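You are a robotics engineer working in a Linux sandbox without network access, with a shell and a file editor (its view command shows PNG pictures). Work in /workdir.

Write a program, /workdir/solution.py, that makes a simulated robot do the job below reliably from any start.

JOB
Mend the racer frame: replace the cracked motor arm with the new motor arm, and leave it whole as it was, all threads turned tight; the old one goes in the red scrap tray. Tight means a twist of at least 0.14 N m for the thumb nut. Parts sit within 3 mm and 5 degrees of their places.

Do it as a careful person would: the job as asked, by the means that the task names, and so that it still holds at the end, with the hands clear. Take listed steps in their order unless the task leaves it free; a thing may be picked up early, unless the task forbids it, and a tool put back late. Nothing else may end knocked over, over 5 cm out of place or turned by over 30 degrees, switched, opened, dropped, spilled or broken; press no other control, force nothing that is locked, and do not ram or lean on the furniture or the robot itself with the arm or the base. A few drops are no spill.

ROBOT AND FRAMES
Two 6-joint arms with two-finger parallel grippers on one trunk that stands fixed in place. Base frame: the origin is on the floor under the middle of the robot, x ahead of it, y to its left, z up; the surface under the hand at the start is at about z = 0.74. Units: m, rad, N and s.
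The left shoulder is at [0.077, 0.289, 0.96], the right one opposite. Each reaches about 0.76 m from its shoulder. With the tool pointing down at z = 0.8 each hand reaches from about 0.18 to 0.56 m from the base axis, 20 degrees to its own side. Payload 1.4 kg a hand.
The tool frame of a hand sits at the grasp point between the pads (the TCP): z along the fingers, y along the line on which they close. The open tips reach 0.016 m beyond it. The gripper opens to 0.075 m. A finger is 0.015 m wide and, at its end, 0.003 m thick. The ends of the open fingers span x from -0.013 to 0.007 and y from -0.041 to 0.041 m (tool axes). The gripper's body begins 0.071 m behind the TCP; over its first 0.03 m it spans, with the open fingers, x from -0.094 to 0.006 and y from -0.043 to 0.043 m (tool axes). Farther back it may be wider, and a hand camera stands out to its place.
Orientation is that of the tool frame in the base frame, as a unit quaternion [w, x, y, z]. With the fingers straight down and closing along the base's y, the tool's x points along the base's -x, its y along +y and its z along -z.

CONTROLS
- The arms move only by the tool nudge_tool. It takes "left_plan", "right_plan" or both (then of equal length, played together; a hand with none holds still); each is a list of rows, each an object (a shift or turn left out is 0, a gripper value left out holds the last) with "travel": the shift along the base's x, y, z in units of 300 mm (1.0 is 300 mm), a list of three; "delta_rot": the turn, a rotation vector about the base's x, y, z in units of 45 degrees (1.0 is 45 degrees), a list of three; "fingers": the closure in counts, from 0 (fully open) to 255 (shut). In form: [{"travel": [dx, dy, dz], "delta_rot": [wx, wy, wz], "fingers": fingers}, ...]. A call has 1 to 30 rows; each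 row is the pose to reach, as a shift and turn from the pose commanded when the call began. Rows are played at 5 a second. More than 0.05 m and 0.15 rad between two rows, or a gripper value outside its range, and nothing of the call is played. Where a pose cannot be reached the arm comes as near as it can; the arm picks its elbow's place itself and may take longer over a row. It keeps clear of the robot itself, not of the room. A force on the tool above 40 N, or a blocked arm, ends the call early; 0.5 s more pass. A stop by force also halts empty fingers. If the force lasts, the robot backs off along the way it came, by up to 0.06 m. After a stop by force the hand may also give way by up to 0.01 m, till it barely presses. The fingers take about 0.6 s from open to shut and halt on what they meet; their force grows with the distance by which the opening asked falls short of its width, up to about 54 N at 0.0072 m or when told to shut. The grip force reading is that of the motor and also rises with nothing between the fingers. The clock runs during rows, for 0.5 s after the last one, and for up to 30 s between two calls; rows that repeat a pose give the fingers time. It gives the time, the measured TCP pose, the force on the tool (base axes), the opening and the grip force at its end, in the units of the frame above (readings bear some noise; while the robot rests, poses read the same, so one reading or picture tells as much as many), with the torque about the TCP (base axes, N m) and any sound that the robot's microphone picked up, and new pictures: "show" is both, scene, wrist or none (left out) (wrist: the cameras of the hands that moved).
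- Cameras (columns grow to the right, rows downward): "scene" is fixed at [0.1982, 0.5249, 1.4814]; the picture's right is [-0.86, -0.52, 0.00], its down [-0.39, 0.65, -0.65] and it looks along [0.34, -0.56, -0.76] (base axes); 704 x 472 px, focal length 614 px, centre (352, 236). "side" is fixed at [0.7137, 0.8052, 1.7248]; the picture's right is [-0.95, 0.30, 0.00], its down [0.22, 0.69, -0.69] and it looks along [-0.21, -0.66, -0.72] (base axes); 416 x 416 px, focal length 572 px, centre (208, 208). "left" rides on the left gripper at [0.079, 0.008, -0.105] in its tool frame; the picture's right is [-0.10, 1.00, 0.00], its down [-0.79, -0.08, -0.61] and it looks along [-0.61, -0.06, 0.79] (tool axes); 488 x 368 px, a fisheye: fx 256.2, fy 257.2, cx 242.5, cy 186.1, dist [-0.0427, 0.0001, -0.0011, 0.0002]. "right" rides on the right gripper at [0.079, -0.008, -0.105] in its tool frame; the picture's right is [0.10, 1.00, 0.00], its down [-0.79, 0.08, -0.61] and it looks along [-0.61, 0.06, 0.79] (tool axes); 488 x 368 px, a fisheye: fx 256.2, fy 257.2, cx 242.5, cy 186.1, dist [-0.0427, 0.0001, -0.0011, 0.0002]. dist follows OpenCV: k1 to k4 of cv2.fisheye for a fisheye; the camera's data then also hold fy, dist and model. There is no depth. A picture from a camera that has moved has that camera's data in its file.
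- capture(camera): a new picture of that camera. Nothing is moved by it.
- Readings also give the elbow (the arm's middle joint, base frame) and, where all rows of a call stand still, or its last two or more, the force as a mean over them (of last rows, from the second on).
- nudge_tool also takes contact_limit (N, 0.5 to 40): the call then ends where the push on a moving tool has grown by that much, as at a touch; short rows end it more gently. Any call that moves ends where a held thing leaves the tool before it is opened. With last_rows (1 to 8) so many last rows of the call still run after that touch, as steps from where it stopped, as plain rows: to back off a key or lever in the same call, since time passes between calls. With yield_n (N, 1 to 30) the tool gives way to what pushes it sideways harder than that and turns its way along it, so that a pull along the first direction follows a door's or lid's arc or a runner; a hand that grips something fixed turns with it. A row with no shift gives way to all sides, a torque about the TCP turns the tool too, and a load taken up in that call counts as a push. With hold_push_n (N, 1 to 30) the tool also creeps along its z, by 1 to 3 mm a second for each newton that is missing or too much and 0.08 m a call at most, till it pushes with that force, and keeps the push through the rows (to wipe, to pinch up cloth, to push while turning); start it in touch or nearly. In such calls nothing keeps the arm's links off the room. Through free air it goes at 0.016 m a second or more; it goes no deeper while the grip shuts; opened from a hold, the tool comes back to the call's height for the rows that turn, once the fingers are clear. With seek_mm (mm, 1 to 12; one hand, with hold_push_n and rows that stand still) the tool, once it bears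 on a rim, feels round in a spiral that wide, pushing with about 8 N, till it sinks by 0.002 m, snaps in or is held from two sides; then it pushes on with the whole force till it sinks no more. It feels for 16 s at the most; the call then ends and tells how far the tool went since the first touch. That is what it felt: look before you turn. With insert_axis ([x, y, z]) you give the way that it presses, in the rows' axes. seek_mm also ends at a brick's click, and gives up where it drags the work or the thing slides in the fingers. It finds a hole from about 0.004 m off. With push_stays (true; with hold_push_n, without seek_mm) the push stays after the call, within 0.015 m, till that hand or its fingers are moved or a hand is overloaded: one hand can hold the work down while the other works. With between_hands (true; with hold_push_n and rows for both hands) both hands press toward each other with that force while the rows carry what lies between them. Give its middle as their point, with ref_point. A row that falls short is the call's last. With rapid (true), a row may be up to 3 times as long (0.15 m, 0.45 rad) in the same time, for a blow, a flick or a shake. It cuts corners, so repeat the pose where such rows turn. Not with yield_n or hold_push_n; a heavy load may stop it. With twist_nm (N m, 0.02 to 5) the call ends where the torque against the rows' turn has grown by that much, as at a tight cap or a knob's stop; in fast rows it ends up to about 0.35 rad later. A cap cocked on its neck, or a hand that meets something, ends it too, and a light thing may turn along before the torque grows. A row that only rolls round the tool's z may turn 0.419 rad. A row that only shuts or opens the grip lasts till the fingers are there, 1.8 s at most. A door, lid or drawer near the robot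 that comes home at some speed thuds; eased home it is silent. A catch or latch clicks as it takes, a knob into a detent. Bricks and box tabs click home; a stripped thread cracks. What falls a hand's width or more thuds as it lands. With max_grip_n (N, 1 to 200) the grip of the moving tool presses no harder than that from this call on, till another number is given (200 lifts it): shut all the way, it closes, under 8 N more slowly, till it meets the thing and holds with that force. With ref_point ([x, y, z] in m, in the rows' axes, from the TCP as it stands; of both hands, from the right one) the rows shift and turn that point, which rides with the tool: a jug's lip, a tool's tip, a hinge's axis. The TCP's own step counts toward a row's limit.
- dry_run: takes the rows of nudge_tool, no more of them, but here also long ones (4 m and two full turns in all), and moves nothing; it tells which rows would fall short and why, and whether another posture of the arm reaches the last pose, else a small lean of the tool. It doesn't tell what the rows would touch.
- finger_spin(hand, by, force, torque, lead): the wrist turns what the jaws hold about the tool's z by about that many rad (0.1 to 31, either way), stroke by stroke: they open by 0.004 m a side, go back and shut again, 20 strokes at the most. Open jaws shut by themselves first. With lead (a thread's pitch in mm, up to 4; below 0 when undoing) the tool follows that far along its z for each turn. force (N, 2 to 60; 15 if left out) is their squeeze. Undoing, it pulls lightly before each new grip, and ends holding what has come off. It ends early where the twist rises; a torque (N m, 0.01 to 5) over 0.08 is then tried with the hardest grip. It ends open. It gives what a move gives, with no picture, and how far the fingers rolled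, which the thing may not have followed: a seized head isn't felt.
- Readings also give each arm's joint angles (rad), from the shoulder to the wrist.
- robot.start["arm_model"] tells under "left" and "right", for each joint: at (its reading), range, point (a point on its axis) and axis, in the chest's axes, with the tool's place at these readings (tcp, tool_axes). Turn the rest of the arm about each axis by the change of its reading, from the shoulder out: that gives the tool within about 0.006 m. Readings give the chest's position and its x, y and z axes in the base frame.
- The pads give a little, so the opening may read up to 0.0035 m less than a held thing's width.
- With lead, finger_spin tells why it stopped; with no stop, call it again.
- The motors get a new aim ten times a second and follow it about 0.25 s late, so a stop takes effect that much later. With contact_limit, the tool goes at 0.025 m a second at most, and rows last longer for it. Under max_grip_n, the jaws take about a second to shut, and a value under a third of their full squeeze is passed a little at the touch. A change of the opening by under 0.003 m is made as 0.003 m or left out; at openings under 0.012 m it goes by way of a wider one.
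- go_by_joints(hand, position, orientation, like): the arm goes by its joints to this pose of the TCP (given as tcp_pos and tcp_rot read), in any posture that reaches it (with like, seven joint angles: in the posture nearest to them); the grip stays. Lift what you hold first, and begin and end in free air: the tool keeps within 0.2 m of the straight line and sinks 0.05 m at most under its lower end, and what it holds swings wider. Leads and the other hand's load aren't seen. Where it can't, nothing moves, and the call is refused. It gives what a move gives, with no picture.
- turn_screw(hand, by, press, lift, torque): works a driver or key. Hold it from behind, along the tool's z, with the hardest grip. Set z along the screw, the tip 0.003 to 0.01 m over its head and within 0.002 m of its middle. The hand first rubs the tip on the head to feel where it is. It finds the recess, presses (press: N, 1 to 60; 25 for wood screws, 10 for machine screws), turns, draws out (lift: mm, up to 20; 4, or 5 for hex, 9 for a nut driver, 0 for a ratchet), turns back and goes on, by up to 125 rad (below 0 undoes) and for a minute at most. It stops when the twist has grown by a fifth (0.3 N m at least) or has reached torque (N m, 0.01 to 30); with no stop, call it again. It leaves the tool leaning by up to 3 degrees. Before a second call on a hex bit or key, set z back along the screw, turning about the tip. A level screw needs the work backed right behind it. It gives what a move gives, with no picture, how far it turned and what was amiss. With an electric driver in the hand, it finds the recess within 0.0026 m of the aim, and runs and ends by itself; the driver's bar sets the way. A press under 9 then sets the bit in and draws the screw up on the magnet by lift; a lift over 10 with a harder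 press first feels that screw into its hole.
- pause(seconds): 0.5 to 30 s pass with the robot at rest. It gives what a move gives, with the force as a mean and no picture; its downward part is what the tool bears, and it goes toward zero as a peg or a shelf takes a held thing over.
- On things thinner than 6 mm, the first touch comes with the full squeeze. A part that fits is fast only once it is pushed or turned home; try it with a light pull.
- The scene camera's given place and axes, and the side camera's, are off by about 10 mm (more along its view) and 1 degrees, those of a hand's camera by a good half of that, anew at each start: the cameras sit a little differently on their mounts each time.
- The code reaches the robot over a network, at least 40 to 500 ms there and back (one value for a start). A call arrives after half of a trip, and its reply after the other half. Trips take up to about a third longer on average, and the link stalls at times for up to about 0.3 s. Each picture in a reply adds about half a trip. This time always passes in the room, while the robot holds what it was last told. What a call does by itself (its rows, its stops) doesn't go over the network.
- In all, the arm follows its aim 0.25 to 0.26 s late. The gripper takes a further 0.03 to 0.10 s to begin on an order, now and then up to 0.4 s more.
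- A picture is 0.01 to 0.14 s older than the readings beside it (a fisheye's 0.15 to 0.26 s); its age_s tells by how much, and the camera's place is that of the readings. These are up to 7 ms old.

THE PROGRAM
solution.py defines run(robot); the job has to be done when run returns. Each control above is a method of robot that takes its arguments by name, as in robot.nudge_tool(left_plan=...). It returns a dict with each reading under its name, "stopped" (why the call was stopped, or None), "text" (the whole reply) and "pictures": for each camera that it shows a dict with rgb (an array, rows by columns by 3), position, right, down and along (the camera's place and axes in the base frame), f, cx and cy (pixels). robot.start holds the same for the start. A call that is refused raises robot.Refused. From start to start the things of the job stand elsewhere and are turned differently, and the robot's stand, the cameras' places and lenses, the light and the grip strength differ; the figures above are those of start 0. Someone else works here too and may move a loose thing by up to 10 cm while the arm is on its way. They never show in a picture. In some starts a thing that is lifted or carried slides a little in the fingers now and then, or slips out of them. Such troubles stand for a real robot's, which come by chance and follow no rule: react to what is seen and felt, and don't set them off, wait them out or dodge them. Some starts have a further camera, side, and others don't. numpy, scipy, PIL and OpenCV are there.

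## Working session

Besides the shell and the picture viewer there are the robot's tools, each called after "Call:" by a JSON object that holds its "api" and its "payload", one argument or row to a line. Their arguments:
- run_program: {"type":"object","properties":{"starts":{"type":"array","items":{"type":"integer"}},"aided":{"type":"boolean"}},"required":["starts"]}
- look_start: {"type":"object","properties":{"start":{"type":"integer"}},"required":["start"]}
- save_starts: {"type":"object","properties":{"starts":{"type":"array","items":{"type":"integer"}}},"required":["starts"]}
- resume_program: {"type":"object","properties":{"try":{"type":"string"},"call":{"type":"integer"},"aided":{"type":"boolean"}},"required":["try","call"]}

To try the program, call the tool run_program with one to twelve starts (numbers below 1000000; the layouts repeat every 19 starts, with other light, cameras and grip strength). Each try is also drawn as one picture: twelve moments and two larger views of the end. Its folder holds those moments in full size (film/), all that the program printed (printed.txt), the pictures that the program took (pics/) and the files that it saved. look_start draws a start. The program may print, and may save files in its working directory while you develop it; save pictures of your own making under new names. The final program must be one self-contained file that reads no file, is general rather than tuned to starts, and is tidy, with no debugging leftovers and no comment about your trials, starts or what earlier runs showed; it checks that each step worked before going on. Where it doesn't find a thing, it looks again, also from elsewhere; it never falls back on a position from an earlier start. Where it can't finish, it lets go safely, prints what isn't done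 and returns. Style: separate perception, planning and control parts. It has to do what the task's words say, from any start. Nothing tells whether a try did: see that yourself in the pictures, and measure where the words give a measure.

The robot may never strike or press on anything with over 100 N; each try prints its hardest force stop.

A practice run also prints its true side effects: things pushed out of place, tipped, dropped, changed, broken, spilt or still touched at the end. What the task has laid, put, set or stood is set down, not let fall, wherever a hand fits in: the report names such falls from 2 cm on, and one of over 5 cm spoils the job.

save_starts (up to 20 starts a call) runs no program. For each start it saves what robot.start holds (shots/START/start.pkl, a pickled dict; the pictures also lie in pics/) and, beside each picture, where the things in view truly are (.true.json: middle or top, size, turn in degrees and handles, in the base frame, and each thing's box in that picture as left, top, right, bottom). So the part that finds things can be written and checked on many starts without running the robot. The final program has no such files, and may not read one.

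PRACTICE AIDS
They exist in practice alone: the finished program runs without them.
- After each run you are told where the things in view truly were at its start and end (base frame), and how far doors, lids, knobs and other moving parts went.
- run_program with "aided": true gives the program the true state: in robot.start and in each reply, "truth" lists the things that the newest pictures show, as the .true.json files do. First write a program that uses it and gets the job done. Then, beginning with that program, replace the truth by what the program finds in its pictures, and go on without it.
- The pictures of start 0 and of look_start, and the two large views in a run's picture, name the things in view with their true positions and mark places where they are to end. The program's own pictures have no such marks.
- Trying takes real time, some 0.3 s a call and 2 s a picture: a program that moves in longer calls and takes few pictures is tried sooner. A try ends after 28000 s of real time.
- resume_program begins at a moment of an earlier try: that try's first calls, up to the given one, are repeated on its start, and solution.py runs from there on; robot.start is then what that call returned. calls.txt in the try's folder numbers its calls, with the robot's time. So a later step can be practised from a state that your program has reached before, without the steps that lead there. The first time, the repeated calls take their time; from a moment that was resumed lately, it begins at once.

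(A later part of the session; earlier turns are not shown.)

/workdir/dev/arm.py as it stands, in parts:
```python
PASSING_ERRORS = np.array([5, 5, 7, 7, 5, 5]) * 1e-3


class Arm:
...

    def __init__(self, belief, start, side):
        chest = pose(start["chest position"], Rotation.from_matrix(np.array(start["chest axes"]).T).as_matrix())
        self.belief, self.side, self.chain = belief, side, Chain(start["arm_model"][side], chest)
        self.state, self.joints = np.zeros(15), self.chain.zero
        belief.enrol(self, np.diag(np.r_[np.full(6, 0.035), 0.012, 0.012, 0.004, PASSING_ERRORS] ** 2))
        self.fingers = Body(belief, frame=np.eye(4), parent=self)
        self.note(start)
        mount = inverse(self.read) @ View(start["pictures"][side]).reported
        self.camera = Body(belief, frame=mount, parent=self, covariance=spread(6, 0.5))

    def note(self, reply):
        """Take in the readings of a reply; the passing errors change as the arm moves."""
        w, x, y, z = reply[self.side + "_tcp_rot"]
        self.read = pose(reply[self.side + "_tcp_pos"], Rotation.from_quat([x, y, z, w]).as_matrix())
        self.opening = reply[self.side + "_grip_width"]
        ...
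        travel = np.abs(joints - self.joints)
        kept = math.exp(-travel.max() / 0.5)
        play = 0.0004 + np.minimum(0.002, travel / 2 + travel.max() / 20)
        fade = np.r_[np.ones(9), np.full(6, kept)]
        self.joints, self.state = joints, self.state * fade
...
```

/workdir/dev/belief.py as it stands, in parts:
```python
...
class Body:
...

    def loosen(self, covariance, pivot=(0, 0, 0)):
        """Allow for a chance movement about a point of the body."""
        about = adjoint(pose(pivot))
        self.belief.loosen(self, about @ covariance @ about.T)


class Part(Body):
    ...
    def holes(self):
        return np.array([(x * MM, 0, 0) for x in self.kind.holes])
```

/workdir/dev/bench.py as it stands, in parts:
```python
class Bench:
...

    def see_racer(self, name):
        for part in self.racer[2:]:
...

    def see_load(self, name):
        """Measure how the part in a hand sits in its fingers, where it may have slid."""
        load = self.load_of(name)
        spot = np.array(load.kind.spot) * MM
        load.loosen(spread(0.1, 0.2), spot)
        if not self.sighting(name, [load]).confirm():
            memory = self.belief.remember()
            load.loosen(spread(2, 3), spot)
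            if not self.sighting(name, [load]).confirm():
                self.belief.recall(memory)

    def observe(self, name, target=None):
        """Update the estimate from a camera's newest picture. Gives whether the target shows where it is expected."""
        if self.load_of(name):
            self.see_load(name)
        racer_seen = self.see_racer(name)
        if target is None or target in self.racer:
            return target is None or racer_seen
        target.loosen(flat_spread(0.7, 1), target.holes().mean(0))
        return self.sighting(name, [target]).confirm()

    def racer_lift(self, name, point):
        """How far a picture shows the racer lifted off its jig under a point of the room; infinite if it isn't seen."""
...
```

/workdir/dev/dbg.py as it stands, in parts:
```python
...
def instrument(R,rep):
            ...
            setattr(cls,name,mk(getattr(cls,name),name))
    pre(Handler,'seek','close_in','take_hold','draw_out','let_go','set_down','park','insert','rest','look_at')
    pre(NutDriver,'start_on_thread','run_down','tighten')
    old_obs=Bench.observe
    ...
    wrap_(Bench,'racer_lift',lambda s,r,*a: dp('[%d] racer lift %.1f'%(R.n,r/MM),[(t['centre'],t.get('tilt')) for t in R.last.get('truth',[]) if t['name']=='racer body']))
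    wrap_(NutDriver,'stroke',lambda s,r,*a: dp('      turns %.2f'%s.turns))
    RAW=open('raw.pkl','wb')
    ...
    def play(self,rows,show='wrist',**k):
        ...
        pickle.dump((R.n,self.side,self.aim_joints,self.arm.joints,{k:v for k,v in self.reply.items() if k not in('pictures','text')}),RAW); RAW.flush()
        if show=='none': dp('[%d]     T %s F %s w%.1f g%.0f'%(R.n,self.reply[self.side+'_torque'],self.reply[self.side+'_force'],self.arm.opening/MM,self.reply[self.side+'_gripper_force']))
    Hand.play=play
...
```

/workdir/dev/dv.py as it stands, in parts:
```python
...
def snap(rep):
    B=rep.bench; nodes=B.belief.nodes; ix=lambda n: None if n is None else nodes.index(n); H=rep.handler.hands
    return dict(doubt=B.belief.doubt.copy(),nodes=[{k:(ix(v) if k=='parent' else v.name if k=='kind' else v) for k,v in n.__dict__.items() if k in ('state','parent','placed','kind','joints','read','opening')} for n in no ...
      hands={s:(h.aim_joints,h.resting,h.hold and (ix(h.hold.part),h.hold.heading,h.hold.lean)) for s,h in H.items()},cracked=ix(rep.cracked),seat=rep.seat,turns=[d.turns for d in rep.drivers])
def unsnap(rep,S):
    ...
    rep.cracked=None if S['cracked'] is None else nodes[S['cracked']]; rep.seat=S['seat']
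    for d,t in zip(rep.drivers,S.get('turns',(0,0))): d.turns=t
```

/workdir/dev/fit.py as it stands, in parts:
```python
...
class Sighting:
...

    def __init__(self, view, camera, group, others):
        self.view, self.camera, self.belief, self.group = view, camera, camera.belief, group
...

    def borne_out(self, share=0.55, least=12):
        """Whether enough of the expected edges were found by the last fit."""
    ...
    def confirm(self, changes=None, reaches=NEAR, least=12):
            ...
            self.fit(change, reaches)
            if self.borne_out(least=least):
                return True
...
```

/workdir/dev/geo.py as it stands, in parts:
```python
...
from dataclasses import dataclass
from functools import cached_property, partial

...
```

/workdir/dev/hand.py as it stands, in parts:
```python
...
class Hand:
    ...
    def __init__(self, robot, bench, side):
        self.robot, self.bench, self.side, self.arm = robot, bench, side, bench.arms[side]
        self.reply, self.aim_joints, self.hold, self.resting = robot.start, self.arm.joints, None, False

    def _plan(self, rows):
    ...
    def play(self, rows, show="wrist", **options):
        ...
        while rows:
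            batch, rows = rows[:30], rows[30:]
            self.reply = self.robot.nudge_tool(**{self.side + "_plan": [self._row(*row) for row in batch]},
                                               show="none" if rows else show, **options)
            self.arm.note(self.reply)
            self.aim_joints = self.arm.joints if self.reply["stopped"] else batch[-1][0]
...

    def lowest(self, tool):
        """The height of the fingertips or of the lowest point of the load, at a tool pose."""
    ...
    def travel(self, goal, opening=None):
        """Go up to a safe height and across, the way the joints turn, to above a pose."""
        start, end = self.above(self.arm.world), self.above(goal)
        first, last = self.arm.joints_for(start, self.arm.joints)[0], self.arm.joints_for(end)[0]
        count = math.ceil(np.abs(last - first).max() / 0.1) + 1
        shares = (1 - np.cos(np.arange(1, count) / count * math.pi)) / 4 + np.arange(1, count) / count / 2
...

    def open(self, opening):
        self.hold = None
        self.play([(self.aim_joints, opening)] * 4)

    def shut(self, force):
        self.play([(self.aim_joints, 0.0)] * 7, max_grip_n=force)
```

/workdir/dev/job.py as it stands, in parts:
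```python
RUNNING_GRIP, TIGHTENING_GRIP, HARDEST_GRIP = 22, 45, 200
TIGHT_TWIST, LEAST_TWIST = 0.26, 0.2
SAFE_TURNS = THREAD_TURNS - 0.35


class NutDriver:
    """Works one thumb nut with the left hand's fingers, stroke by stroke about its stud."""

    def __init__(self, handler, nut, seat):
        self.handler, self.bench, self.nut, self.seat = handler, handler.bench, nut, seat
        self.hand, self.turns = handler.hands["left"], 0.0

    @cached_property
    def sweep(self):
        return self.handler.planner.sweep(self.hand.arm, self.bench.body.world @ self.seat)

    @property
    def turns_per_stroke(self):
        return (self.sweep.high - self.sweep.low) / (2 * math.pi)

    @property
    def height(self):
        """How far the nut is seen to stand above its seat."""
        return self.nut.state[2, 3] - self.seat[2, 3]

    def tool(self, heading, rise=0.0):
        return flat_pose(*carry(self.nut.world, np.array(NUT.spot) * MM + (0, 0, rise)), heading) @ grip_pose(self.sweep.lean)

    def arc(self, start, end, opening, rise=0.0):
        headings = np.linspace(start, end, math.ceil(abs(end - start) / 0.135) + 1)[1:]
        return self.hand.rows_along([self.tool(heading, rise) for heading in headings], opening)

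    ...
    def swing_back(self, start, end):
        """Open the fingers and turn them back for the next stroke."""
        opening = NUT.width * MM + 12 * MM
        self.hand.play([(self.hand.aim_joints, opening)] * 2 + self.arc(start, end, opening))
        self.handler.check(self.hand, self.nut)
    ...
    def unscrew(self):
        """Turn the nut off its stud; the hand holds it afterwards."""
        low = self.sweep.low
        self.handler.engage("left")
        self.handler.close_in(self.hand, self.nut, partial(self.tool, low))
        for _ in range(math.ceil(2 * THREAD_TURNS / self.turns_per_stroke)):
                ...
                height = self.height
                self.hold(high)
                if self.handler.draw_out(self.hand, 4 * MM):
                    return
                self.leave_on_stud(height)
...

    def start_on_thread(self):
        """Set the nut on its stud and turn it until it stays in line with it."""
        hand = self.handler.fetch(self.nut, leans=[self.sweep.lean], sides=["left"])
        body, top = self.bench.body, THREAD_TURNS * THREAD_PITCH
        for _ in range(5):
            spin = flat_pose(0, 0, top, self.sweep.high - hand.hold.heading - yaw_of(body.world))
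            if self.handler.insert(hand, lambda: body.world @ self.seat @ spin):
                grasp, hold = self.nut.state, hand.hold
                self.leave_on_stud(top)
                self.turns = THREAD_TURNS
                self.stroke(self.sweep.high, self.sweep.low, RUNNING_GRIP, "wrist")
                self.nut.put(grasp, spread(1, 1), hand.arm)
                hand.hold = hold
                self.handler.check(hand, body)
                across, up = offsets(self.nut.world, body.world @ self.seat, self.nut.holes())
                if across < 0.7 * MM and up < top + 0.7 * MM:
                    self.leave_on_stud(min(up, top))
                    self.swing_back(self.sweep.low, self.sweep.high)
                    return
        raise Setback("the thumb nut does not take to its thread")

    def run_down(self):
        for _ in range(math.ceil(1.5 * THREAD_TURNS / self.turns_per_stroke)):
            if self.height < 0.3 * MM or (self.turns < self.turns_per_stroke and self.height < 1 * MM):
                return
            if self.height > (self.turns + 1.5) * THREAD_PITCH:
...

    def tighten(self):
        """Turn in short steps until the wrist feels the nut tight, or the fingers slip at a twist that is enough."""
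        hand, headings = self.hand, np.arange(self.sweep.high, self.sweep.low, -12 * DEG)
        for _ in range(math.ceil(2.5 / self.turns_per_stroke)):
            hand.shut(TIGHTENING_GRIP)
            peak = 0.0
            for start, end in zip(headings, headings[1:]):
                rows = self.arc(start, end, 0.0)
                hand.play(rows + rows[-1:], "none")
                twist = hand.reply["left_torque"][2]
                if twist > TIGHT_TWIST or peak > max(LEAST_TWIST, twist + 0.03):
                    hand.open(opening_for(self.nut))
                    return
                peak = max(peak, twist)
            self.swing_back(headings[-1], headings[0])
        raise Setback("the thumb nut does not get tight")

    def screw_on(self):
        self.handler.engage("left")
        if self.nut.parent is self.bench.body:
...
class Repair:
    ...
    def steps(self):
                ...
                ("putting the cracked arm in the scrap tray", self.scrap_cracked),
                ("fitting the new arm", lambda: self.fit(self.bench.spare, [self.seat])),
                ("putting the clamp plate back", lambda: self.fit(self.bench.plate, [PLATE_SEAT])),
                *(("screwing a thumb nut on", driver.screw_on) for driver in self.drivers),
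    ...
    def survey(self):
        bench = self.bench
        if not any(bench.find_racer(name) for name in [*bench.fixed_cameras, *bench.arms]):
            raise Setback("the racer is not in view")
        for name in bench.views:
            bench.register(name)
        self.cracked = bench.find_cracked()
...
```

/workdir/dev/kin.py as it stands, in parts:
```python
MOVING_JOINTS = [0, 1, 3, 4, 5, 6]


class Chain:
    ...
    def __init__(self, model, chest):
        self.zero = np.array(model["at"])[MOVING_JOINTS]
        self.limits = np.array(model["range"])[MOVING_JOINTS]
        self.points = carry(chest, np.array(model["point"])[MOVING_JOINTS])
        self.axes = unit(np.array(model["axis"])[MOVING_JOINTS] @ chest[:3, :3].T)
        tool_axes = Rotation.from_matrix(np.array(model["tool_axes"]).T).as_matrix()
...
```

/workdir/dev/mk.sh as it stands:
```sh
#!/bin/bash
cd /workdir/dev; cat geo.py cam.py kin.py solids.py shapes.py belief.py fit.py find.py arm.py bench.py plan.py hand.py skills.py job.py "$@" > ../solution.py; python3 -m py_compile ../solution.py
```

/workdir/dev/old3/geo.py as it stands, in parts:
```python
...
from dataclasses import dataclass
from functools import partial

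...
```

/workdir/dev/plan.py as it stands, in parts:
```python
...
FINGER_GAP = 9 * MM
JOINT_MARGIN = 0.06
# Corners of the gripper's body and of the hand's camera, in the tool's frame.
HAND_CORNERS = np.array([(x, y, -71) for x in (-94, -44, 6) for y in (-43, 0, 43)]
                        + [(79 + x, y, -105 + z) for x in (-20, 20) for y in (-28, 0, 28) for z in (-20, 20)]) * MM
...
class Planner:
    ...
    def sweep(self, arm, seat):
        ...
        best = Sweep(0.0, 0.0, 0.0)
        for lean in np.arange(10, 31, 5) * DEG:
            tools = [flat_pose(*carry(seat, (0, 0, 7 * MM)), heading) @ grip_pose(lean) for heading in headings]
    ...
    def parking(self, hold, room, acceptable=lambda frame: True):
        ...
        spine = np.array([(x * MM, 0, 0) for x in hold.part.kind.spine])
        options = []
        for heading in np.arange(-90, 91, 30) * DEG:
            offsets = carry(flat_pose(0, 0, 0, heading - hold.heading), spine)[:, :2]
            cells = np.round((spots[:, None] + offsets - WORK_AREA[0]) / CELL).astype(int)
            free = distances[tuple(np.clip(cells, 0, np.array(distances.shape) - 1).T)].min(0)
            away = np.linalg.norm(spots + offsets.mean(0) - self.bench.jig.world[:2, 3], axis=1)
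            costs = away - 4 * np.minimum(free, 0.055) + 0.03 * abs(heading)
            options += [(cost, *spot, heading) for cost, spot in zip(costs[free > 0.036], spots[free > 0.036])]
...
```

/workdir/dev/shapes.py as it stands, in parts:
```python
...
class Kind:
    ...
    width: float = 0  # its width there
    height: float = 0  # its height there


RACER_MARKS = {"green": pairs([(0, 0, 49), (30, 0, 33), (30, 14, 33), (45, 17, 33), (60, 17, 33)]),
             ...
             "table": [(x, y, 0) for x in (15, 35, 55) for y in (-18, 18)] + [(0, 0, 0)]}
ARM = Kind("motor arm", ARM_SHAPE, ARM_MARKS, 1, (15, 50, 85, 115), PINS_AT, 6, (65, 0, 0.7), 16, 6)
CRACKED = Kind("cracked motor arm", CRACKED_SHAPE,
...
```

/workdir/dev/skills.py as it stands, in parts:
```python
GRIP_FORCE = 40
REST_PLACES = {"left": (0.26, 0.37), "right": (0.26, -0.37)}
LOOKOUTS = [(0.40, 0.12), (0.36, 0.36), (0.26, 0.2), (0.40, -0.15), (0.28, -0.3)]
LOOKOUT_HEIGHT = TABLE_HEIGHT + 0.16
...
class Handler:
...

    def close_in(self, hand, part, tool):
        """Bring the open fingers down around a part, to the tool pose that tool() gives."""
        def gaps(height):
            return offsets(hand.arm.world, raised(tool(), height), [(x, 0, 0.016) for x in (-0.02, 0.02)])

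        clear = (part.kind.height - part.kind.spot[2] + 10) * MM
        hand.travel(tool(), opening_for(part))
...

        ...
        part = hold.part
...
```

```bash
cd /workdir/dev; cat > ed.py <<'E'
def sub(f,a,b,n=1):
    s=open(f).read(); assert s.count(a)>=1,(f,a); assert n==0 or s.count(a)==1,(f,a,'not unique'); open(f,'w').write(s.replace(a,b))
def redef(f,name,new,indent='    '):
    """replace a def (with decorators kept) by new text"""
    import re
    L=open(f).read().split('\n'); i=[k for k,l in enumerate(L) if l.startswith(indent+'def '+name+'(')]; assert len(i)==1,(f,name,i); i=i[0]; j=i+1
    while j<len(L) and (not L[j].strip() or L[j].startswith(indent+' ')): j+=1
    while not L[j-1].strip(): j-=1
    L[i:j]=new.strip('\n').split('\n') if new.strip() else []
    if not new.strip() and not L[i].strip(): del L[i]
    open(f,'w').write('\n'.join(L))
E
python3 - <<'E'
from ed import *
# kinematics: keep the elbow bent
sub('kin.py','MOVING_JOINTS = [0, 1, 3, 4, 5, 6]\n','''MOVING_JOINTS = [0, 1, 3, 4, 5, 6]
ELBOW, LEAST_ELBOW_BEND = 2, 0.55
''')
sub('kin.py','''        self.limits = np.array(model["range"])[MOVING_JOINTS]
''','''        self.limits = np.array(model["range"])[MOVING_JOINTS]
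        self.limits[ELBOW, 0] = LEAST_ELBOW_BEND
''')
# belief
redef('belief.py','explain','''
    def gain(self, slope, slack):
        return self.doubt @ slope.T @ np.linalg.inv(slope @ self.doubt @ slope.T + slack)

    def explain(self, slope, twist, slack=spread(0.01, 0.01)):
        """The likeliest change of the errors that gives a twist, which depends on them by this slope."""
        return self.gain(slope, slack) @ twist

    def impose(self, slope, values, deviations):
        """Take in measured values that depend on the errors by this slope."""
        gain = self.gain(slope, np.diag(np.square(deviations)))
        self.recall(self.remember(), gain @ values)
        self.doubt -= gain @ slope @ self.doubt
''')
sub('belief.py','''    def loosen(self, covariance, pivot=(0, 0, 0)):
        """Allow for a chance movement about a point of the body."""
        about = adjoint(pose(pivot))
        self.belief.loosen(self, about @ covariance @ about.T)
''','''    def loosen(self, covariance, frame=np.eye(4)):
        """Allow for a chance movement, given in a frame that rides with the body."""
        self.belief.loosen(self, adjoint(frame) @ covariance @ adjoint(frame).T)

    def bear_on(self, other, height, point, deviation):
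        """Take in that a point of the body lies at this height in another body's frame."""
        relative = inverse(other.world) @ self.world
        slope = np.r_[relative[2, :3], np.cross(point, relative[2, :3])] @ self.slope_against(other)
        self.belief.impose(slope[None], [height - carry(relative, point)[2]], [deviation])
''')
sub('belief.py','''        return np.array([(x * MM, 0, 0) for x in self.kind.holes])
''','''        return np.array([(x * MM, 0, 0) for x in self.kind.holes])

    def jostle(self, shift, angle):
        """Allow for a chance movement on the level, in millimetres and degrees."""
        self.loosen(flat_spread(shift, angle), pose(self.holes().mean(0)))
''')
# arm
sub('arm.py','''PASSING_ERRORS = np.array([5, 5, 7, 7, 5, 5]) * 1e-3
''','''STEADY_ERRORS = np.array([40, 40, 55, 55, 40, 40]) * 1e-3
PASSING_ERRORS = np.array([5, 5, 7, 7, 5, 5]) * 1e-3
BASE_ERRORS, FINGERTIP_ERRORS = np.full(3, 2 * MM), np.full(3, 4 * MM)
''')
redef('arm.py','__init__','''
    def __init__(self, belief, start, side):
        chest = pose(start["chest position"], Rotation.from_matrix(np.array(start["chest axes"]).T).as_matrix())
        self.belief, self.side, self.chain = belief, side, Chain(start["arm_model"][side], chest)
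        self.state, self.joints, self.pictured_joints = np.zeros(15), self.chain.zero, self.chain.zero
        belief.enrol(self, np.diag(np.r_[STEADY_ERRORS, BASE_ERRORS, PASSING_ERRORS] ** 2))
        working = pose((0.45, self.chain.tool[1, 3], TABLE_HEIGHT + 0.04), self.chain.tool[:3, :3])
        jacobian = self.chain.forward(self.chain.solve(working, self.joints)[0])[1]
        belief.impose(belief.rows(self, np.pad(jacobian[:3], ((0, 0), (0, 9)))), np.zeros(3), FINGERTIP_ERRORS)
        self.fingers = Body(belief, frame=np.eye(4), parent=self)
        self.note(start)
        mount = inverse(self.read) @ View(start["pictures"][side]).reported
        self.camera = Body(belief, frame=mount, parent=self, covariance=spread(6, 0.5))
''')
sub('arm.py','''        kept = math.exp(-travel.max() / 0.5)
        play = 0.0004 + np.minimum(0.002, travel / 2 + travel.max() / 20)
''','''        play, kept = 0.0004 + np.minimum(0.002, travel / 2 + travel.max() / 20), 1.0
        if self.side in reply.get("pictures", {}):
            kept, self.pictured_joints = math.exp(-np.abs(joints - self.pictured_joints).max() / 0.5), joints
''')
# sighting
redef('fit.py','borne_out','''
    @property
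    def share(self):
        """The share of the expected edges that the last fit found."""
        return self.agreeing.sum() / max(1, self.expected.sum())

    def misses(self, body):
        """Whether the last fit failed to find a body of the group that should have shown."""
        k = self.group.index(body)
        return self.expected[k] >= 12 and self.agreeing[k] < 0.6 * self.expected[k]
''')
sub('fit.py','if self.borne_out(least=least):','if self.share > 0.55 and self.agreeing.sum() >= least:')
# bench
redef('bench.py','see_racer','''
    def see_racer(self, name, target=None):
        """Measure the racer and what sits on it. Gives whether it shows, with the target in its place."""
        for part in self.racer[2:]:
            if part.kind is not NUT:
                part.jostle(0.1, 0.2)
        self.body.loosen(flat_spread(0.1, 0.1))
        sighting = self.sighting(name, self.racer)
        return sighting.confirm(least=60) and not (target in self.racer[2:] and sighting.misses(target))
''')
redef('bench.py','see_load','''
    def see_load(self, name):
        """Measure how the part in a hand sits: as before, or slid along the pads if that fits clearly better."""
        load, before = self.load_of(name), self.belief.remember()
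        best = 0, before
        for chance, handicap in ((spread(0.05, 0.1), 0), (spread((3, 0.5, 3), (1, 6, 1)), 0.12)):
            load.loosen(chance, inverse(load.state) @ pose((0, 0, 8 * MM)))
            sighting = self.sighting(name, [load])
            if sighting.confirm() and sighting.share - handicap > best[0]:
                best = sighting.share - handicap, self.belief.remember()
            self.belief.recall(before)
        self.belief.recall(best[1])
''')
redef('bench.py','observe','''
    def observe(self, name, target=None):
        """Update the estimate from a camera's newest picture. Gives whether the target shows where it is expected."""
        if self.load_of(name):
            self.see_load(name)
        racer_seen = self.see_racer(name, target)
        if target is None or target in self.racer:
            return target is None or racer_seen
        target.jostle(0.7, 1)
        return self.sighting(name, [target]).confirm()
''')
# shapes
sub('shapes.py','''    height: float = 0  # its height there
''','''    height: float = 0  # its height there
    leeway: float = 0  # how far above that spot the table may stop the fingertips
''')
sub('shapes.py','PINS_AT, 6, (65, 0, 0.7), 16, 6)','PINS_AT, 6, (65, 0, -2), 16, 6, 4)')
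# planner
sub('plan.py','for lean in np.arange(10, 31, 5) * DEG:','for lean in np.arange(10, 36, 5) * DEG:')
sub('plan.py','''        options = []
        for heading in np.arange(-90, 91, 30) * DEG:
            offsets = carry(flat_pose(0, 0, 0, heading - hold.heading), spine)[:, :2]
            cells = np.round((spots[:, None] + offsets - WORK_AREA[0]) / CELL).astype(int)
            free = distances[tuple(np.clip(cells, 0, np.array(distances.shape) - 1).T)].min(0)
            away = np.linalg.norm(spots + offsets.mean(0) - self.bench.jig.world[:2, 3], axis=1)
''','''        corners = carry(hold.tool, HAND_CORNERS)
        footprint = np.vstack([spine, corners[corners[:, 2] < LOW_OBSTACLES]])
        options = []
        for heading in np.arange(-90, 91, 30) * DEG:
            places = spots[:, None] + carry(flat_pose(0, 0, 0, heading - hold.heading), footprint)[:, :2]
            cells = np.round((places - WORK_AREA[0]) / CELL).astype(int)
            free = distances[tuple(np.clip(cells, 0, np.array(distances.shape) - 1).T)]
            free = free[:len(spine)].min(0) * (free.min(0) > 0.012)
            away = np.linalg.norm(places[:, :len(spine)].mean(1) - self.bench.jig.world[:2, 3], axis=1)
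''')
sub('plan.py','JOINT_MARGIN = 0.06\n','JOINT_MARGIN = 0.06\nLOW_OBSTACLES = 0.045\n')
# hand
sub('hand.py','''        self.reply, self.aim_joints, self.hold, self.resting = robot.start, self.arm.joints, None, False
''','''        self.reply, self.aim_joints, self.hold = robot.start, self.arm.joints, None
        self.resting = self.squeezing = False
''')
sub('hand.py','''            batch, rows = rows[:30], rows[30:]
''','''            batch, rows = rows[:30], rows[30:]
            if batch[-1][1] is not None:
                self.squeezing = batch[-1][1] == 0
''')
redef('hand.py','open','''
    def open(self, opening):
        """Stop pushing, then open the fingers."""
        self.hold = None
        self.play([(self.arm.joints, None)] * 2 + [(self.arm.joints, opening)] * 4)
''')
sub('hand.py','''        """Go up to a safe height and across, the way the joints turn, to above a pose."""
''','''        """Go up to a safe height and across, the way the joints turn, to above a pose."""
        if self.squeezing and not self.hold:
            self.open(self.arm.opening + 2 * FINGER_GAP)
''')
sub('hand.py','''    def lowest(self, tool):''','''    def bringing(self, frame):
        """The tool pose that brings the held part to a pose."""
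        return frame @ inverse(self.hold.part.state)

    def lowest(self, tool):''')
# skills
redef('skills.py','close_in','''
    def close_in(self, hand, part, tool):
        """Bring the open fingers down around a part, to the tool pose that tool() gives."""
        def gaps(height):
            across, up = offsets(hand.arm.world, raised(tool(), height), [(x, 0, 0.016) for x in (-0.02, 0.02)])
            return across, up - np.clip(up, 0, part.kind.leeway * MM)

        clear = (part.kind.height - part.kind.spot[2] + 10) * MM
        hand.travel(tool(), opening_for(part))
        self.check(hand, part)
        hand.glide(raised(tool(), clear))
        self.check(hand, part)
        self.align(hand, part, lambda: raised(tool(), clear), partial(gaps, clear), 2.5 * MM, 6 * MM)
        hand.glide(tool(), 0.005)
        self.check(hand, part)
        self.align(hand, part, tool, partial(gaps, 0), 1.5 * MM, 1.3 * MM, 6)
        across, up = gaps(0)
        if across > 3.5 * MM or abs(up) > 2.5 * MM:
            raise Setback(f"the fingers did not get around the {part.kind.name}")
''')
redef('skills.py','take_hold','''
    def take_hold(self, hand, hold):
        """Note that the shut fingers hold a part: centred between them and square to their pads."""
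        part, forced = hold.part, [1, 3, 5]
        if abs(hand.arm.opening - part.kind.width * MM) > 3 * MM:
            raise Setback(f"the fingers did not shut on the {part.kind.name}")
        part.attach(hand.arm)
        part.loosen(spread((0.7, 20, 0.5), (10, 1, 20)), hold.frame)
        slip = twist_between(np.eye(4), grip_pose(hold.lean) @ part.state @ hold.frame, np.zeros(3))
        slope = self.bench.belief.rows(part, adjoint(inverse(hold.frame)))
        self.bench.belief.impose(slope[forced], -slip[forced], (0.3 * MM, 0.7 * DEG, 0.5 * DEG))
        hand.hold = hold
''')
sub('skills.py','''        self.take_hold(hand, hold)
        if seat is not None and''','''        self.take_hold(hand, hold)
        self.bench.observe(hand.side)
        if seat is not None and''')
sub('skills.py','''        self.check(hand, bench.body)
        start = inverse''','''        start = inverse''')
redef('skills.py','set_down','''
    def set_down(self, hand, place, target=None):
        """Set the held part down on a level surface, at the pose that place() gives."""
        part = hand.hold.part
        hand.travel(hand.bringing(place()))
        self.check(hand, target)
        for height in (12 * MM, -7 * MM, -15 * MM):
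            hand.glide(hand.bringing(raised(place(), height)), 0.01 if height > 0 else 0.004)
            self.check(hand, target)
            if height < 0 and offsets(part.world, raised(place(), height), part.holes())[1] > 3.5 * MM:
                break
        surface = place()[2, 3]
        part.bear_on(self.bench.table, surface - TABLE_HEIGHT, np.array([part.kind.spot[0] * MM, 0, 0]), 1 * MM)
        self.let_go(hand, levelled(part.world, surface))
''')
redef('skills.py','insert','''
    def offer(self, hand, seat):
        """Line the held part up over a seat on the racer, and lower it as far as it goes. Gives what is left of the way."""
        part, body = hand.hold.part, self.bench.body
        poised = (part.kind.depth + 3) * MM

        def tool(height):
            return hand.bringing(raised(body.world @ seat, height))

        def gaps(height):
            return offsets(part.world, raised(body.world @ seat, height), part.holes())

        if gaps(0)[0] > 10 * MM:
            hand.travel(tool(0))
            self.check(hand, body)
        for height, step in ((poised + 8 * MM, 0.008), (poised, 0.003)):
            hand.glide(tool(height), step)
            self.check(hand, body)
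        self.align(hand, body, partial(tool, poised), partial(gaps, poised), 0.65 * MM, 2.2 * MM)
        stalls, lowest = 0, gaps(0)[1]
        while stalls < (1 if part.kind.depth and lowest < HOME else 4) and lowest > -4 * MM:
            hand.steer(tool(lowest - 3 * MM))
            self.check(hand, body)
            up = gaps(0)[1]
            stalls, lowest = 0 if up < lowest - 0.6 * MM else stalls + 1, min(up, lowest)
        return gaps(0)
''')
sub('skills.py','GRIP_FORCE = 40\n','GRIP_FORCE = 40\nHOME = 2.8 * MM\n')
# job
sub('job.py','TIGHT_TWIST, LEAST_TWIST = 0.26, 0.2','TIGHT_TWIST, LEAST_TWIST = 0.3, 0.21')
sub('job.py','''        self.hand, self.turns = handler.hands["left"], 0.0

    @cached_property
    def sweep(self):
        return self.handler.planner.sweep(self.hand.arm, self.bench.body.world @ self.seat)
''','''        self.hand, self.turns, self.sweep = handler.hands["left"], 0.0, None

    def prepare(self):
        self.handler.engage(self.hand.side)
        if not self.hand.hold:
            self.sweep = self.handler.planner.sweep(self.hand.arm, self.bench.body.world @ self.seat)
''')
sub('job.py','''        low = self.sweep.low
        self.handler.engage("left")
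''','''        self.prepare()
        low = self.sweep.low
''')
sub('job.py','''                self.hold(high)
                if''','''                self.hold(high)
                self.bench.observe(self.hand.side)
                if''')
redef('job.py','start_on_thread','''
    def start_on_thread(self):
        """Set the nut on its stud and turn it. It has taken the thread once it stays in line against a sideways push."""
        hand = self.handler.fetch(self.nut, leans=[self.sweep.lean], sides=[self.hand.side])
        body, top = self.bench.body, THREAD_TURNS * THREAD_PITCH
        headings = spaced(self.sweep.high - 5 * DEG, self.sweep.low)
        seats = [self.seat @ flat_pose(0, 0, top, heading - hand.hold.heading - yaw_of(body.world)) for heading in headings]
        for _ in range(6):
            across, up = self.handler.offer(hand, seats[0])
            if across > 1 * MM:
                continue
            tools = [hand.bringing(raised(body.world @ seat, up - 3 * MM)) for seat in seats]
            hand.play(hand.rows_along(tools + [raised(tools[-1], 3 * MM) @ pose((0, 4 * MM, 0))] * 2))
            self.bench.observe(hand.side)
            across, rise = offsets(self.nut.world, raised(body.world @ seats[-1], up), self.nut.holes())
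            if across < 0.8 * MM and rise < 0.5 * MM:
                self.turns = THREAD_TURNS - self.turns_per_stroke
                self.leave_on_stud(self.turns * THREAD_PITCH)
                hand.open(TURNING_OPENING)
                self.swing_back(self.sweep.low, self.sweep.high)
                return
            hand.play(hand.rows_along([raised(tool, 4 * MM) for tool in tools[::-1]]))
            self.handler.check(hand, body)
        raise Setback("the thumb nut does not take to its thread")
''')
sub('job.py','''        headings = np.linspace(start, end, math.ceil(abs(end - start) / 0.135) + 1)[1:]
        return self.hand.rows_along([self.tool(heading, rise) for heading in headings], opening)''','''        return self.hand.rows_along([self.tool(heading, rise) for heading in spaced(start, end)[1:]], opening)''')
sub('job.py','''        opening = NUT.width * MM + 12 * MM
        self.hand.play([(self.hand.aim_joints, opening)] * 2 + self.arc(start, end, opening))''','''        self.hand.play([(self.hand.aim_joints, TURNING_OPENING)] * 2 + self.arc(start, end, TURNING_OPENING))''')
sub('job.py','''SAFE_TURNS = THREAD_TURNS - 0.35
''','''SAFE_TURNS = THREAD_TURNS - 0.35
TURNING_OPENING = (NUT.width + 12) * MM


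def spaced(start, end, step=0.135):
    return np.linspace(start, end, math.ceil(abs(end - start) / step) + 1)
''')
redef('job.py','tighten','''
    def tighten(self):
        """Turn in short steps until the wrist feels the nut tight, or the fingers slip at a twist that is enough."""
        hand, headings = self.hand, spaced(self.sweep.high, self.sweep.low, 12 * DEG)
        hard_steps = 0
        for _ in range(math.ceil(2.5 / self.turns_per_stroke)):
            hand.shut(TIGHTENING_GRIP)
            for start, end in zip(headings, headings[1:]):
                rows = self.arc(start, end, 0.0)
                hand.play(rows + rows[-1:], "none")
                twist = hand.reply[hand.side + "_torque"][2]
                hard_steps += twist > LEAST_TWIST
                if twist > TIGHT_TWIST or hard_steps > 4:
                    self.turns = 0.0
                    hand.open(opening_for(self.nut))
                    return
            self.swing_back(headings[-1], headings[0])
        raise Setback("the thumb nut does not get tight")
''')
sub('job.py','''        self.handler.engage("left")
        if self.nut.parent''','''        self.prepare()
        if self.nut.parent''')
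sub('job.py','for name in bench.views:\n            bench.register(name)','for name in [*bench.fixed_cameras, "left"]:\n            bench.register(name)')
sub('job.py','for name in [*bench.fixed_cameras, *bench.arms]):','for name in [*bench.fixed_cameras, "left"]):')
redef('job.py','fit','''
    def fit(self, part, seat):
        body = self.bench.body
        hand = self.handler.fetch(part, [body.world @ seat])
        for _ in range(5):
            across, up = self.handler.offer(hand, seat)
            if across < 2 * MM and up < HOME:
                return self.handler.let_go(hand, seat, body)
        self.handler.park(hand)
        raise Setback(f"the {part.kind.name} did not go home")
''')
sub('job.py','self.bench.spare, [self.seat])','self.bench.spare, self.seat)')
sub('job.py','self.bench.plate, [PLATE_SEAT])','self.bench.plate, PLATE_SEAT)')
sub('geo.py','from functools import cached_property, partial','from functools import partial')
sub('dbg.py',"'park','insert',","'park','offer',")
sub('dbg.py',"dp('[%d]     T %s F %s w%.1f g%.0f'%(R.n,self.reply[self.side+'_torque']","dp('[%d]     T %s F %s w%.1f g%.0f'%(R.n,self.reply[self.side+'_torque']")
sub('dbg.py',"    wrap_(NutDriver,'stroke'","    wrap_(Handler,'offer',lambda s,r,*a: dp('    offer ->',np.array(r)/MM))\n    wrap_(NutDriver,'stroke'")
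sub('dv.py',"'joints','read','opening')","'joints','pictured_joints','read','opening')")
sub('dv.py',"turns=[d.turns for d in rep.drivers])","turns=[d.turns for d in rep.drivers],sweeps=[d.sweep and (d.sweep.lean,d.sweep.low,d.sweep.high) for d in rep.drivers],squeezing={s:h.squeezing for s,h in H.items()})")
sub('dv.py',"d.turns=t\n","d.turns=t\n    for d,t in zip(rep.drivers,S.get('sweeps',(None,None))): d.sweep=t and Sweep(*t)\n    for s,q in S.get('squeezing',{}).items(): rep.handler.hands[s].squeezing=q\n")
sub('t22.py',"f=P.parking(Hold(B.arms['left'],nut,0,20*DEG),","f=P.parking(Hold(B.arms['left'],nut,0,P.sweep(B.arms['left'],B.body.world@NUT_SEATS[B.nuts.index(nut)]).lean),")
E
python3 t22.py
```

```text
0 jig [537.  38.  -0.] new -70.0/-74.0 tray [ 8. -4.] sw [ 10 -90  80] sw [ 35 -75  20] n[384 -12] n[384 156] plate ('l', 0, 20) [324 -84   0] crk ('r', 180, 20) new ('l', 0, -10) 2.9 2.5
1 jig [479. 153.  -0.] new -25.0/-18.0 tray [-2. -2.] sw [ 10 -90  90] sw [ 10 -90  90] n[480 312] n[324  84] plate ('l', 0, 10) [360 312   0] crk ('r', 180, 20) new ('l', 0, -10) 2.8 2.3
2 jig [537. 140.   1.] new -135.0/-127.0 tray [ 8. 10.] sw [ 10 -90  90] sw [ 35 -85  50] n[540 300] n[468 300] plate ('l', 0, 10) [348 288   0] crk ('r', 180, 30) new ('l', 180, 10) 2.9 2.4
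3 jig [486. 159.  -0.] new -105.0/-107.0 tray [1. 4.] sw [ 10 -90  90] sw [ 10 -90  90] n[432 324] n[312  84] plate ('l', 0, 10) [312 312   0] crk ('r', 180, 30) new ('l', 180, 10) 2.8 2.5
4 jig [537. 147.   0.] new 155.0/166.0 tray [ 8. -8.] sw [ 10 -90  90] sw [ 35 -85  55] n[540 300] n[384  84] plate ('l', 0, 10) [420 300   0] crk ('r', 180, 30) new ('l', 180, 10) 2.8 2.3
5 jig [534. 143.  -0.] new -5.0/-8.0 tray [ -1. -14.] sw [ 10 -90  90] sw [ 35 -85  55] n[528 300] n[456 300] plate ('l', 0, 10) [528 360   0] crk ('r', 180, 30) new ('l', 0, -10) 2.7 2.4
6 jig [471.  98.  -0.] new 105.0/104.0 tray [-11.  -6.] sw [ 10 -90  85] sw [ 10 -90  90] n[468 264] n[528 252] plate ('l', 0, 10) [348 264   0] crk ('r', 180, 10) new ('l', 180, 10) 2.7 2.2
7 jig [539.  50.  -0.] new 50.0/44.0 tray [ 5. -4.] sw [ 10 -90  85] sw [ 35 -75  25] n[444 204] n[384 156] plate ('l', 0, 20) [324 -60   0] crk ('r', 180, 20) new ('l', 0, 0) 2.8 2.8
8 jig [539.  46.  -0.] new -150.0/-145.0 tray [ 8. -4.] sw [ 10 -90  85] sw [ 35 -75  25] n[528 204] n[384 -24] plate ('l', 0, 20) [420 192  30] crk ('r', 180, 20) new ('l', 180, 30) 2.8 2.4
9 jig [493. 204.   0.] new -15.0/-22.0 tray [16. -1.] sw [ 10 -90  90] sw [ 10 -90  90] n[528 348] n[348 204] plate ('l', 0, 10) [276 108   0] crk ('r', 180, 30) new ('l', 0, -10) 2.7 2.2
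10 jig [487.  47.  -0.] new 75.0/63.0 tray [ 4. -4.] sw [ 10 -90  80] sw [ 30 -90  45] n[492 204] n[420 204] plate ('l', 0, 10) [492 264   0] crk ('r', 180, 10) new ('l', 0, 10) 2.7 2.6
11 jig [533. 101.  -0.] new -135.0/-131.0 tray [ 2. -6.] sw [ 10 -90  90] sw [ 30 -80  35] n[528 264] n[456 264] plate ('l', 0, 20) [528 324   0] crk ('r', 180, 30) new ('l', 180, 10) 2.9 2.5
12 jig [489.  90.  -0.] new 180.0/179.0 tray [10. -6.] sw [ 10 -90  85] sw [ 15 -90  60] n[492 252] n[336  48] plate ('l', 0, 10) [372 252   0] crk ('r', 180, 20) new ('l', 180, 10) 3.0 2.7
13 jig [537.  92.  -0.] new -70.0/-68.0 tray [5. 9.] sw [ 10 -90  90] sw [ 35 -80  40] n[528 252] n[384  48] plate ('l', 0, 20) [408 252   0] crk ('r', 180, 20) new ('l', 180, 10) 3.0 2.4
14 jig [480. 200.  -0.] new 110.0/116.0 tray [-2. -7.] sw [ 10 -90  90] sw [ 10 -90  90] n[528 360] n[324 132] plate ('l', 0, 10) [336 360   0] crk ('r', 180, 30) new ('l', 180, 10) 2.8 2.4
15 jig [485. 140.   0.] new -50.0/-53.0 tray [ 7. -2.] sw [ 10 -90  90] sw [ 10 -90  90] n[456 300] n[324  72] plate ('l', 0, 10) [336 300   0] crk ('r', 180, 20) new ('l', 0, 0) 2.9 2.6
16 jig [483.  40.  -0.] new -115.0/-112.0 tray [  1. -16.] sw [ 10 -90  80] sw [ 20 -90  35] n[456 192] n[324 -24] plate ('l', 0, 10) [336 192   0] crk ('r', 180, 10) new ('l', 180, 10) 2.9 2.4
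17 jig [537. 106.   0.] new 150.0/148.0 tray [8. 0.] sw [ 10 -90  90] sw [ 30 -80  40] n[372  12] n[384 216] plate ('l', 0, 20) [528 324 -30] crk ('r', 180, 30) new ('l', 180, 10) 2.9 2.4
18 jig [481.  27.  -0.] new -130.0/-124.0 tray [  1. -16.] sw [ 10 -90  80] sw [ 25 -90  35] n[456 180] n[516 180] plate ('l', 0, 10) [348 180  30] crk ('r', 180, 10) new ('l', 180, 10) 2.8 2.4
```

```bash
cd /workdir/dev; echo "TRIES=3" > opt.py; ./mk.sh dv.py dbg.py opt.py
```

```text
(no output)
```

Call:
{"api": "run_program", "payload": {
  "starts": [3,7,20,23],
  "aided": true
}}

```text
start 3: the program ran to its end; ended at 1890 s after 664 calls; force stops 0; side effects: ar nut2 is still touched; picture: runs/015_start3/film.png
truly, at the start (base frame, m): motor arm middle [0.529, 0.101, 0.78], turned -45.0 degrees; motor arm middle [0.529, 0.199, 0.78], turned 45.0 degrees; motor arm middle [0.431, 0.199, 0.78], turned 135.0 degrees; motor arm middle [0.515, 0.344, 0.757], turned -107.0 degrees; clamp plate middle [0.48, 0.15, 0.779], turned -90.0 degrees; thumb nut middle [0.428, 0.15, 0.781], turned -90.0 degrees; thumb nut middle [0.532, 0.15, 0.781], turned -90.0 degrees; cracked motor arm middle [0.431, 0.101, 0.78], turned -135.0 degrees; red scrap tray top [0.47, -0.1, 0.744], turned -90.0 degrees; receiver box middle [0.265, 0.17, 0.755], turned -96.0 degrees; racer body middle [0.48, 0.15, 0.763], turned -90.0 degrees; scrap tray middle [0.47, -0.1, 0.754], turned -90.0 degrees
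truly, at the end (base frame, m): motor arm middle [0.529, 0.101, 0.78], turned -46.0 degrees; motor arm middle [0.53, 0.198, 0.78], turned 45.0 degrees; motor arm middle [0.432, 0.2, 0.78], turned 133.0 degrees; motor arm middle [0.43, 0.102, 0.78], turned -137.0 degrees; clamp plate middle [0.481, 0.15, 0.779], turned -91.0 degrees; thumb nut middle [0.428, 0.15, 0.781], turned -176.0 degrees; thumb nut middle [0.533, 0.147, 0.788], turned -50.0 degrees; cracked motor arm middle [0.47, -0.101, 0.761], turned -90.0 degrees; red scrap tray top [0.469, -0.098, 0.744], turned -89.0 degrees; racer body middle [0.48, 0.15, 0.763], turned -91.0 degrees; leaflet middle [0.773, 0.231, 0.873], turned -78.0 degrees; scrap tray middle [0.469, -0.098, 0.754], turned -89.0 degrees; receiver box middle [0.265, 0.17, 0.755], turned -96.0 degrees
[294] step 7: the thumb nut does not take to its thread
[475] step 8: the thumb nut does not take to its thread
[570] step 8: the thumb nut does not take to its thread
[664] step 8: the thumb nut does not take to its thread
NOT DONE screwing a thumb nut on

start 7: the program crashed; ended at 526 s after 157 calls; force stops 0; side effects: ar nut2 is still touched; picture: runs/015_start7/film.png
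truly, at the start (base frame, m): motor arm middle [0.579, 0.001, 0.78], turned -45.0 degrees; motor arm middle [0.579, 0.099, 0.78], turned 45.0 degrees; motor arm middle [0.481, 0.099, 0.78], turned 135.0 degrees; motor arm middle [0.538, 0.241, 0.757], turned 44.0 degrees; clamp plate middle [0.53, 0.05, 0.779], turned -90.0 degrees; thumb nut middle [0.478, 0.05, 0.781], turned -90.0 degrees; thumb nut middle [0.582, 0.05, 0.781], turned -90.0 degrees; cracked motor arm middle [0.481, 0.001, 0.78], turned -135.0 degrees; red scrap tray top [0.52, -0.2, 0.744], turned -90.0 degrees; receiver box middle [0.315, 0.07, 0.755], turned -96.0 degrees; scrap tray middle [0.52, -0.2, 0.754], turned -90.0 degrees; racer body middle [0.53, 0.05, 0.763], turned -90.0 degrees
truly, at the end (base frame, m): motor arm middle [0.58, 0.001, 0.783], turned -44.0 degrees; motor arm middle [0.579, 0.1, 0.783], turned 45.0 degrees; motor arm middle [0.48, 0.1, 0.783], turned 134.0 degrees; motor arm middle [0.538, 0.241, 0.757], turned 44.0 degrees; clamp plate middle [0.529, 0.05, 0.785], turned -90.0 degrees; thumb nut middle [0.378, 0.002, 0.748], turned -131.0 degrees; thumb nut middle [0.581, 0.05, 0.79], turned 35.0 degrees; cracked motor arm middle [0.481, 0.0, 0.783], turned -134.0 degrees; red scrap tray top [0.52, -0.2, 0.744], turned -90.0 degrees; racer body middle [0.53, 0.05, 0.766], turned -90.0 degrees; scrap tray middle [0.52, -0.2, 0.754], turned -90.0 degrees; receiver box middle [0.315, 0.07, 0.755], turned -96.0 degrees; leaflet middle [0.846, 0.155, 0.873], turned -86.0 degrees
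[81] step 2: the thumb nut was not where it was expected
Traceback (most recent call last):
  File "solution.py", line 1835, in run
    step(); break
    ~~~~^^
  File "solution.py", line 1673, in remove_nut
    driver.unscrew()
    ~~~~~~~~~~~~~~^^
  File "solution.py", line 1568, in unscrew
    if self.handler.draw_out(self.hand, 4 * MM):
       ~~~~~~~~~~~~~~~~~~~~~^^^^^^^^^^^^^^^^^^^
  File "solution.py", line 1786, in f
    dp('[%d] -- %s'%(R.n,name)); return old(self,*a,**k)
                                        ~~~^^^^^^^^^^^^^
  File "solution.py", line 1395, in draw_out
    self.check(hand, bench.body)
    ~~~~~~~~~~^^^^^^^^^^^^^^^^^^
  File "solution.py", line 1340, in check
    raise Setback(f"the {part.kind.name} was not where it was expected")
                         ^^^^^^^^^
AttributeError: 'Body' object has no attribute 'kind'

start 20: the program ran to its end; ended at 1765 s after 583 calls; force stops 0; side effects: ar nut2 is still touched; picture: runs/015_start20/film.png
truly, at the start (base frame, m): motor arm middle [0.529, 0.101, 0.78], turned -45.0 degrees; motor arm middle [0.529, 0.199, 0.78], turned 45.0 degrees; motor arm middle [0.431, 0.199, 0.78], turned 135.0 degrees; motor arm middle [0.431, 0.402, 0.757], turned -18.0 degrees; clamp plate middle [0.48, 0.15, 0.779], turned -90.0 degrees; thumb nut middle [0.428, 0.15, 0.781], turned -90.0 degrees; thumb nut middle [0.532, 0.15, 0.781], turned -90.0 degrees; cracked motor arm middle [0.431, 0.101, 0.78], turned -135.0 degrees; red scrap tray top [0.47, -0.1, 0.744], turned -90.0 degrees; receiver box middle [0.265, 0.17, 0.755], turned -96.0 degrees; racer body middle [0.48, 0.15, 0.763], turned -90.0 degrees; scrap tray middle [0.47, -0.1, 0.754], turned -90.0 degrees
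truly, at the end (base frame, m): motor arm middle [0.53, 0.102, 0.78], turned -43.0 degrees; motor arm middle [0.53, 0.199, 0.78], turned 44.0 degrees; motor arm middle [0.433, 0.2, 0.78], turned 133.0 degrees; motor arm middle [0.43, 0.102, 0.78], turned -137.0 degrees; clamp plate middle [0.481, 0.151, 0.779], turned -91.0 degrees; thumb nut middle [0.428, 0.15, 0.781], turned -132.0 degrees; thumb nut middle [0.534, 0.146, 0.788], turned -50.0 degrees; cracked motor arm middle [0.475, -0.108, 0.761], turned -89.0 degrees; red scrap tray top [0.478, -0.1, 0.744], turned -90.0 degrees; racer body middle [0.48, 0.15, 0.763], turned -90.0 degrees; scrap tray middle [0.478, -0.1, 0.754], turned -90.0 degrees; receiver box middle [0.265, 0.17, 0.755], turned -96.0 degrees; leaflet middle [0.79, 0.263, 0.873], turned -96.0 degrees
[418] step 8: the thumb nut does not take to its thread
[508] step 8: the thumb nut does not take to its thread
[583] step 8: the thumb nut does not take to its thread
NOT DONE screwing a thumb nut on

start 23: the program crashed; ended at 786 s after 255 calls; force stops 0; side effects: ar nut1 is still touched; picture: runs/015_start23/film.png
truly, at the start (base frame, m): motor arm middle [0.579, 0.101, 0.78], turned -45.0 degrees; motor arm middle [0.579, 0.199, 0.78], turned 45.0 degrees; motor arm middle [0.481, 0.199, 0.78], turned 135.0 degrees; motor arm middle [0.514, 0.387, 0.757], turned 166.0 degrees; clamp plate middle [0.53, 0.15, 0.779], turned -90.0 degrees; thumb nut middle [0.478, 0.15, 0.781], turned -90.0 degrees; thumb nut middle [0.582, 0.15, 0.781], turned -90.0 degrees; cracked motor arm middle [0.481, 0.101, 0.78], turned -135.0 degrees; red scrap tray top [0.52, -0.1, 0.744], turned -90.0 degrees; receiver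 box middle [0.315, 0.17, 0.755], turned -96.0 degrees; racer body middle [0.53, 0.15, 0.763], turned -90.0 degrees; scrap tray middle [0.52, -0.1, 0.754], turned -90.0 degrees
truly, at the end (base frame, m): motor arm middle [0.579, 0.1, 0.784], turned -43.0 degrees; motor arm middle [0.578, 0.2, 0.784], turned 46.0 degrees; motor arm middle [0.479, 0.198, 0.782], turned 136.0 degrees; motor arm middle [0.48, 0.1, 0.782], turned -135.0 degrees; clamp plate middle [0.527, 0.149, 0.785], turned -90.0 degrees; thumb nut middle [0.476, 0.146, 0.786], turned -47.0 degrees; thumb nut middle [0.383, 0.122, 0.748], turned -133.0 degrees; cracked motor arm middle [0.527, -0.102, 0.761], turned -89.0 degrees; red scrap tray top [0.531, -0.098, 0.744], turned -90.0 degrees; racer body middle [0.529, 0.149, 0.765], turned -90.0 degrees; receiver box middle [0.315, 0.17, 0.755], turned -96.0 degrees; scrap tray middle [0.531, -0.098, 0.754], turned -90.0 degrees; leaflet middle [0.827, 0.248, 0.873], turned -101.0 degrees
Traceback (most recent call last):
  File "solution.py", line 1835, in run
    step(); break
    ~~~~^^
  File "solution.py", line 1631, in screw_on
    self.start_on_thread()
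    ~~~~~~~~~~~~~~~~~~~~^^
  File "solution.py", line 1786, in f
    dp('[%d] -- %s'%(R.n,name)); return old(self,*a,**k)
                                        ~~~^^^^^^^^^^^^^
  File "solution.py", line 1581, in start_on_thread
    across, up = self.handler.offer(hand, seats[0])
                 ~~~~~~~~~~~~~~~~~~^^^^^^^^^^^^^^^^
  File "solution.py", line 1780, in f
    r=old(self,*a,**k); post(self,r,*a,**k); return r
  File "solution.py", line 1786, in f
    dp('[%d] -- %s'%(R.n,name)); return old(self,*a,**k)
                                        ~~~^^^^^^^^^^^^^
  File "solution.py", line 1482, in offer
    self.check(hand, body)
    ~~~~~~~~~~^^^^^^^^^^^^
  File "solution.py", line 1340, in check
    raise Setback(f"the {part.kind.name} was not where it was expected")
                         ^^^^^^^^^
AttributeError: 'Body' object has no attribute 'kind'
```

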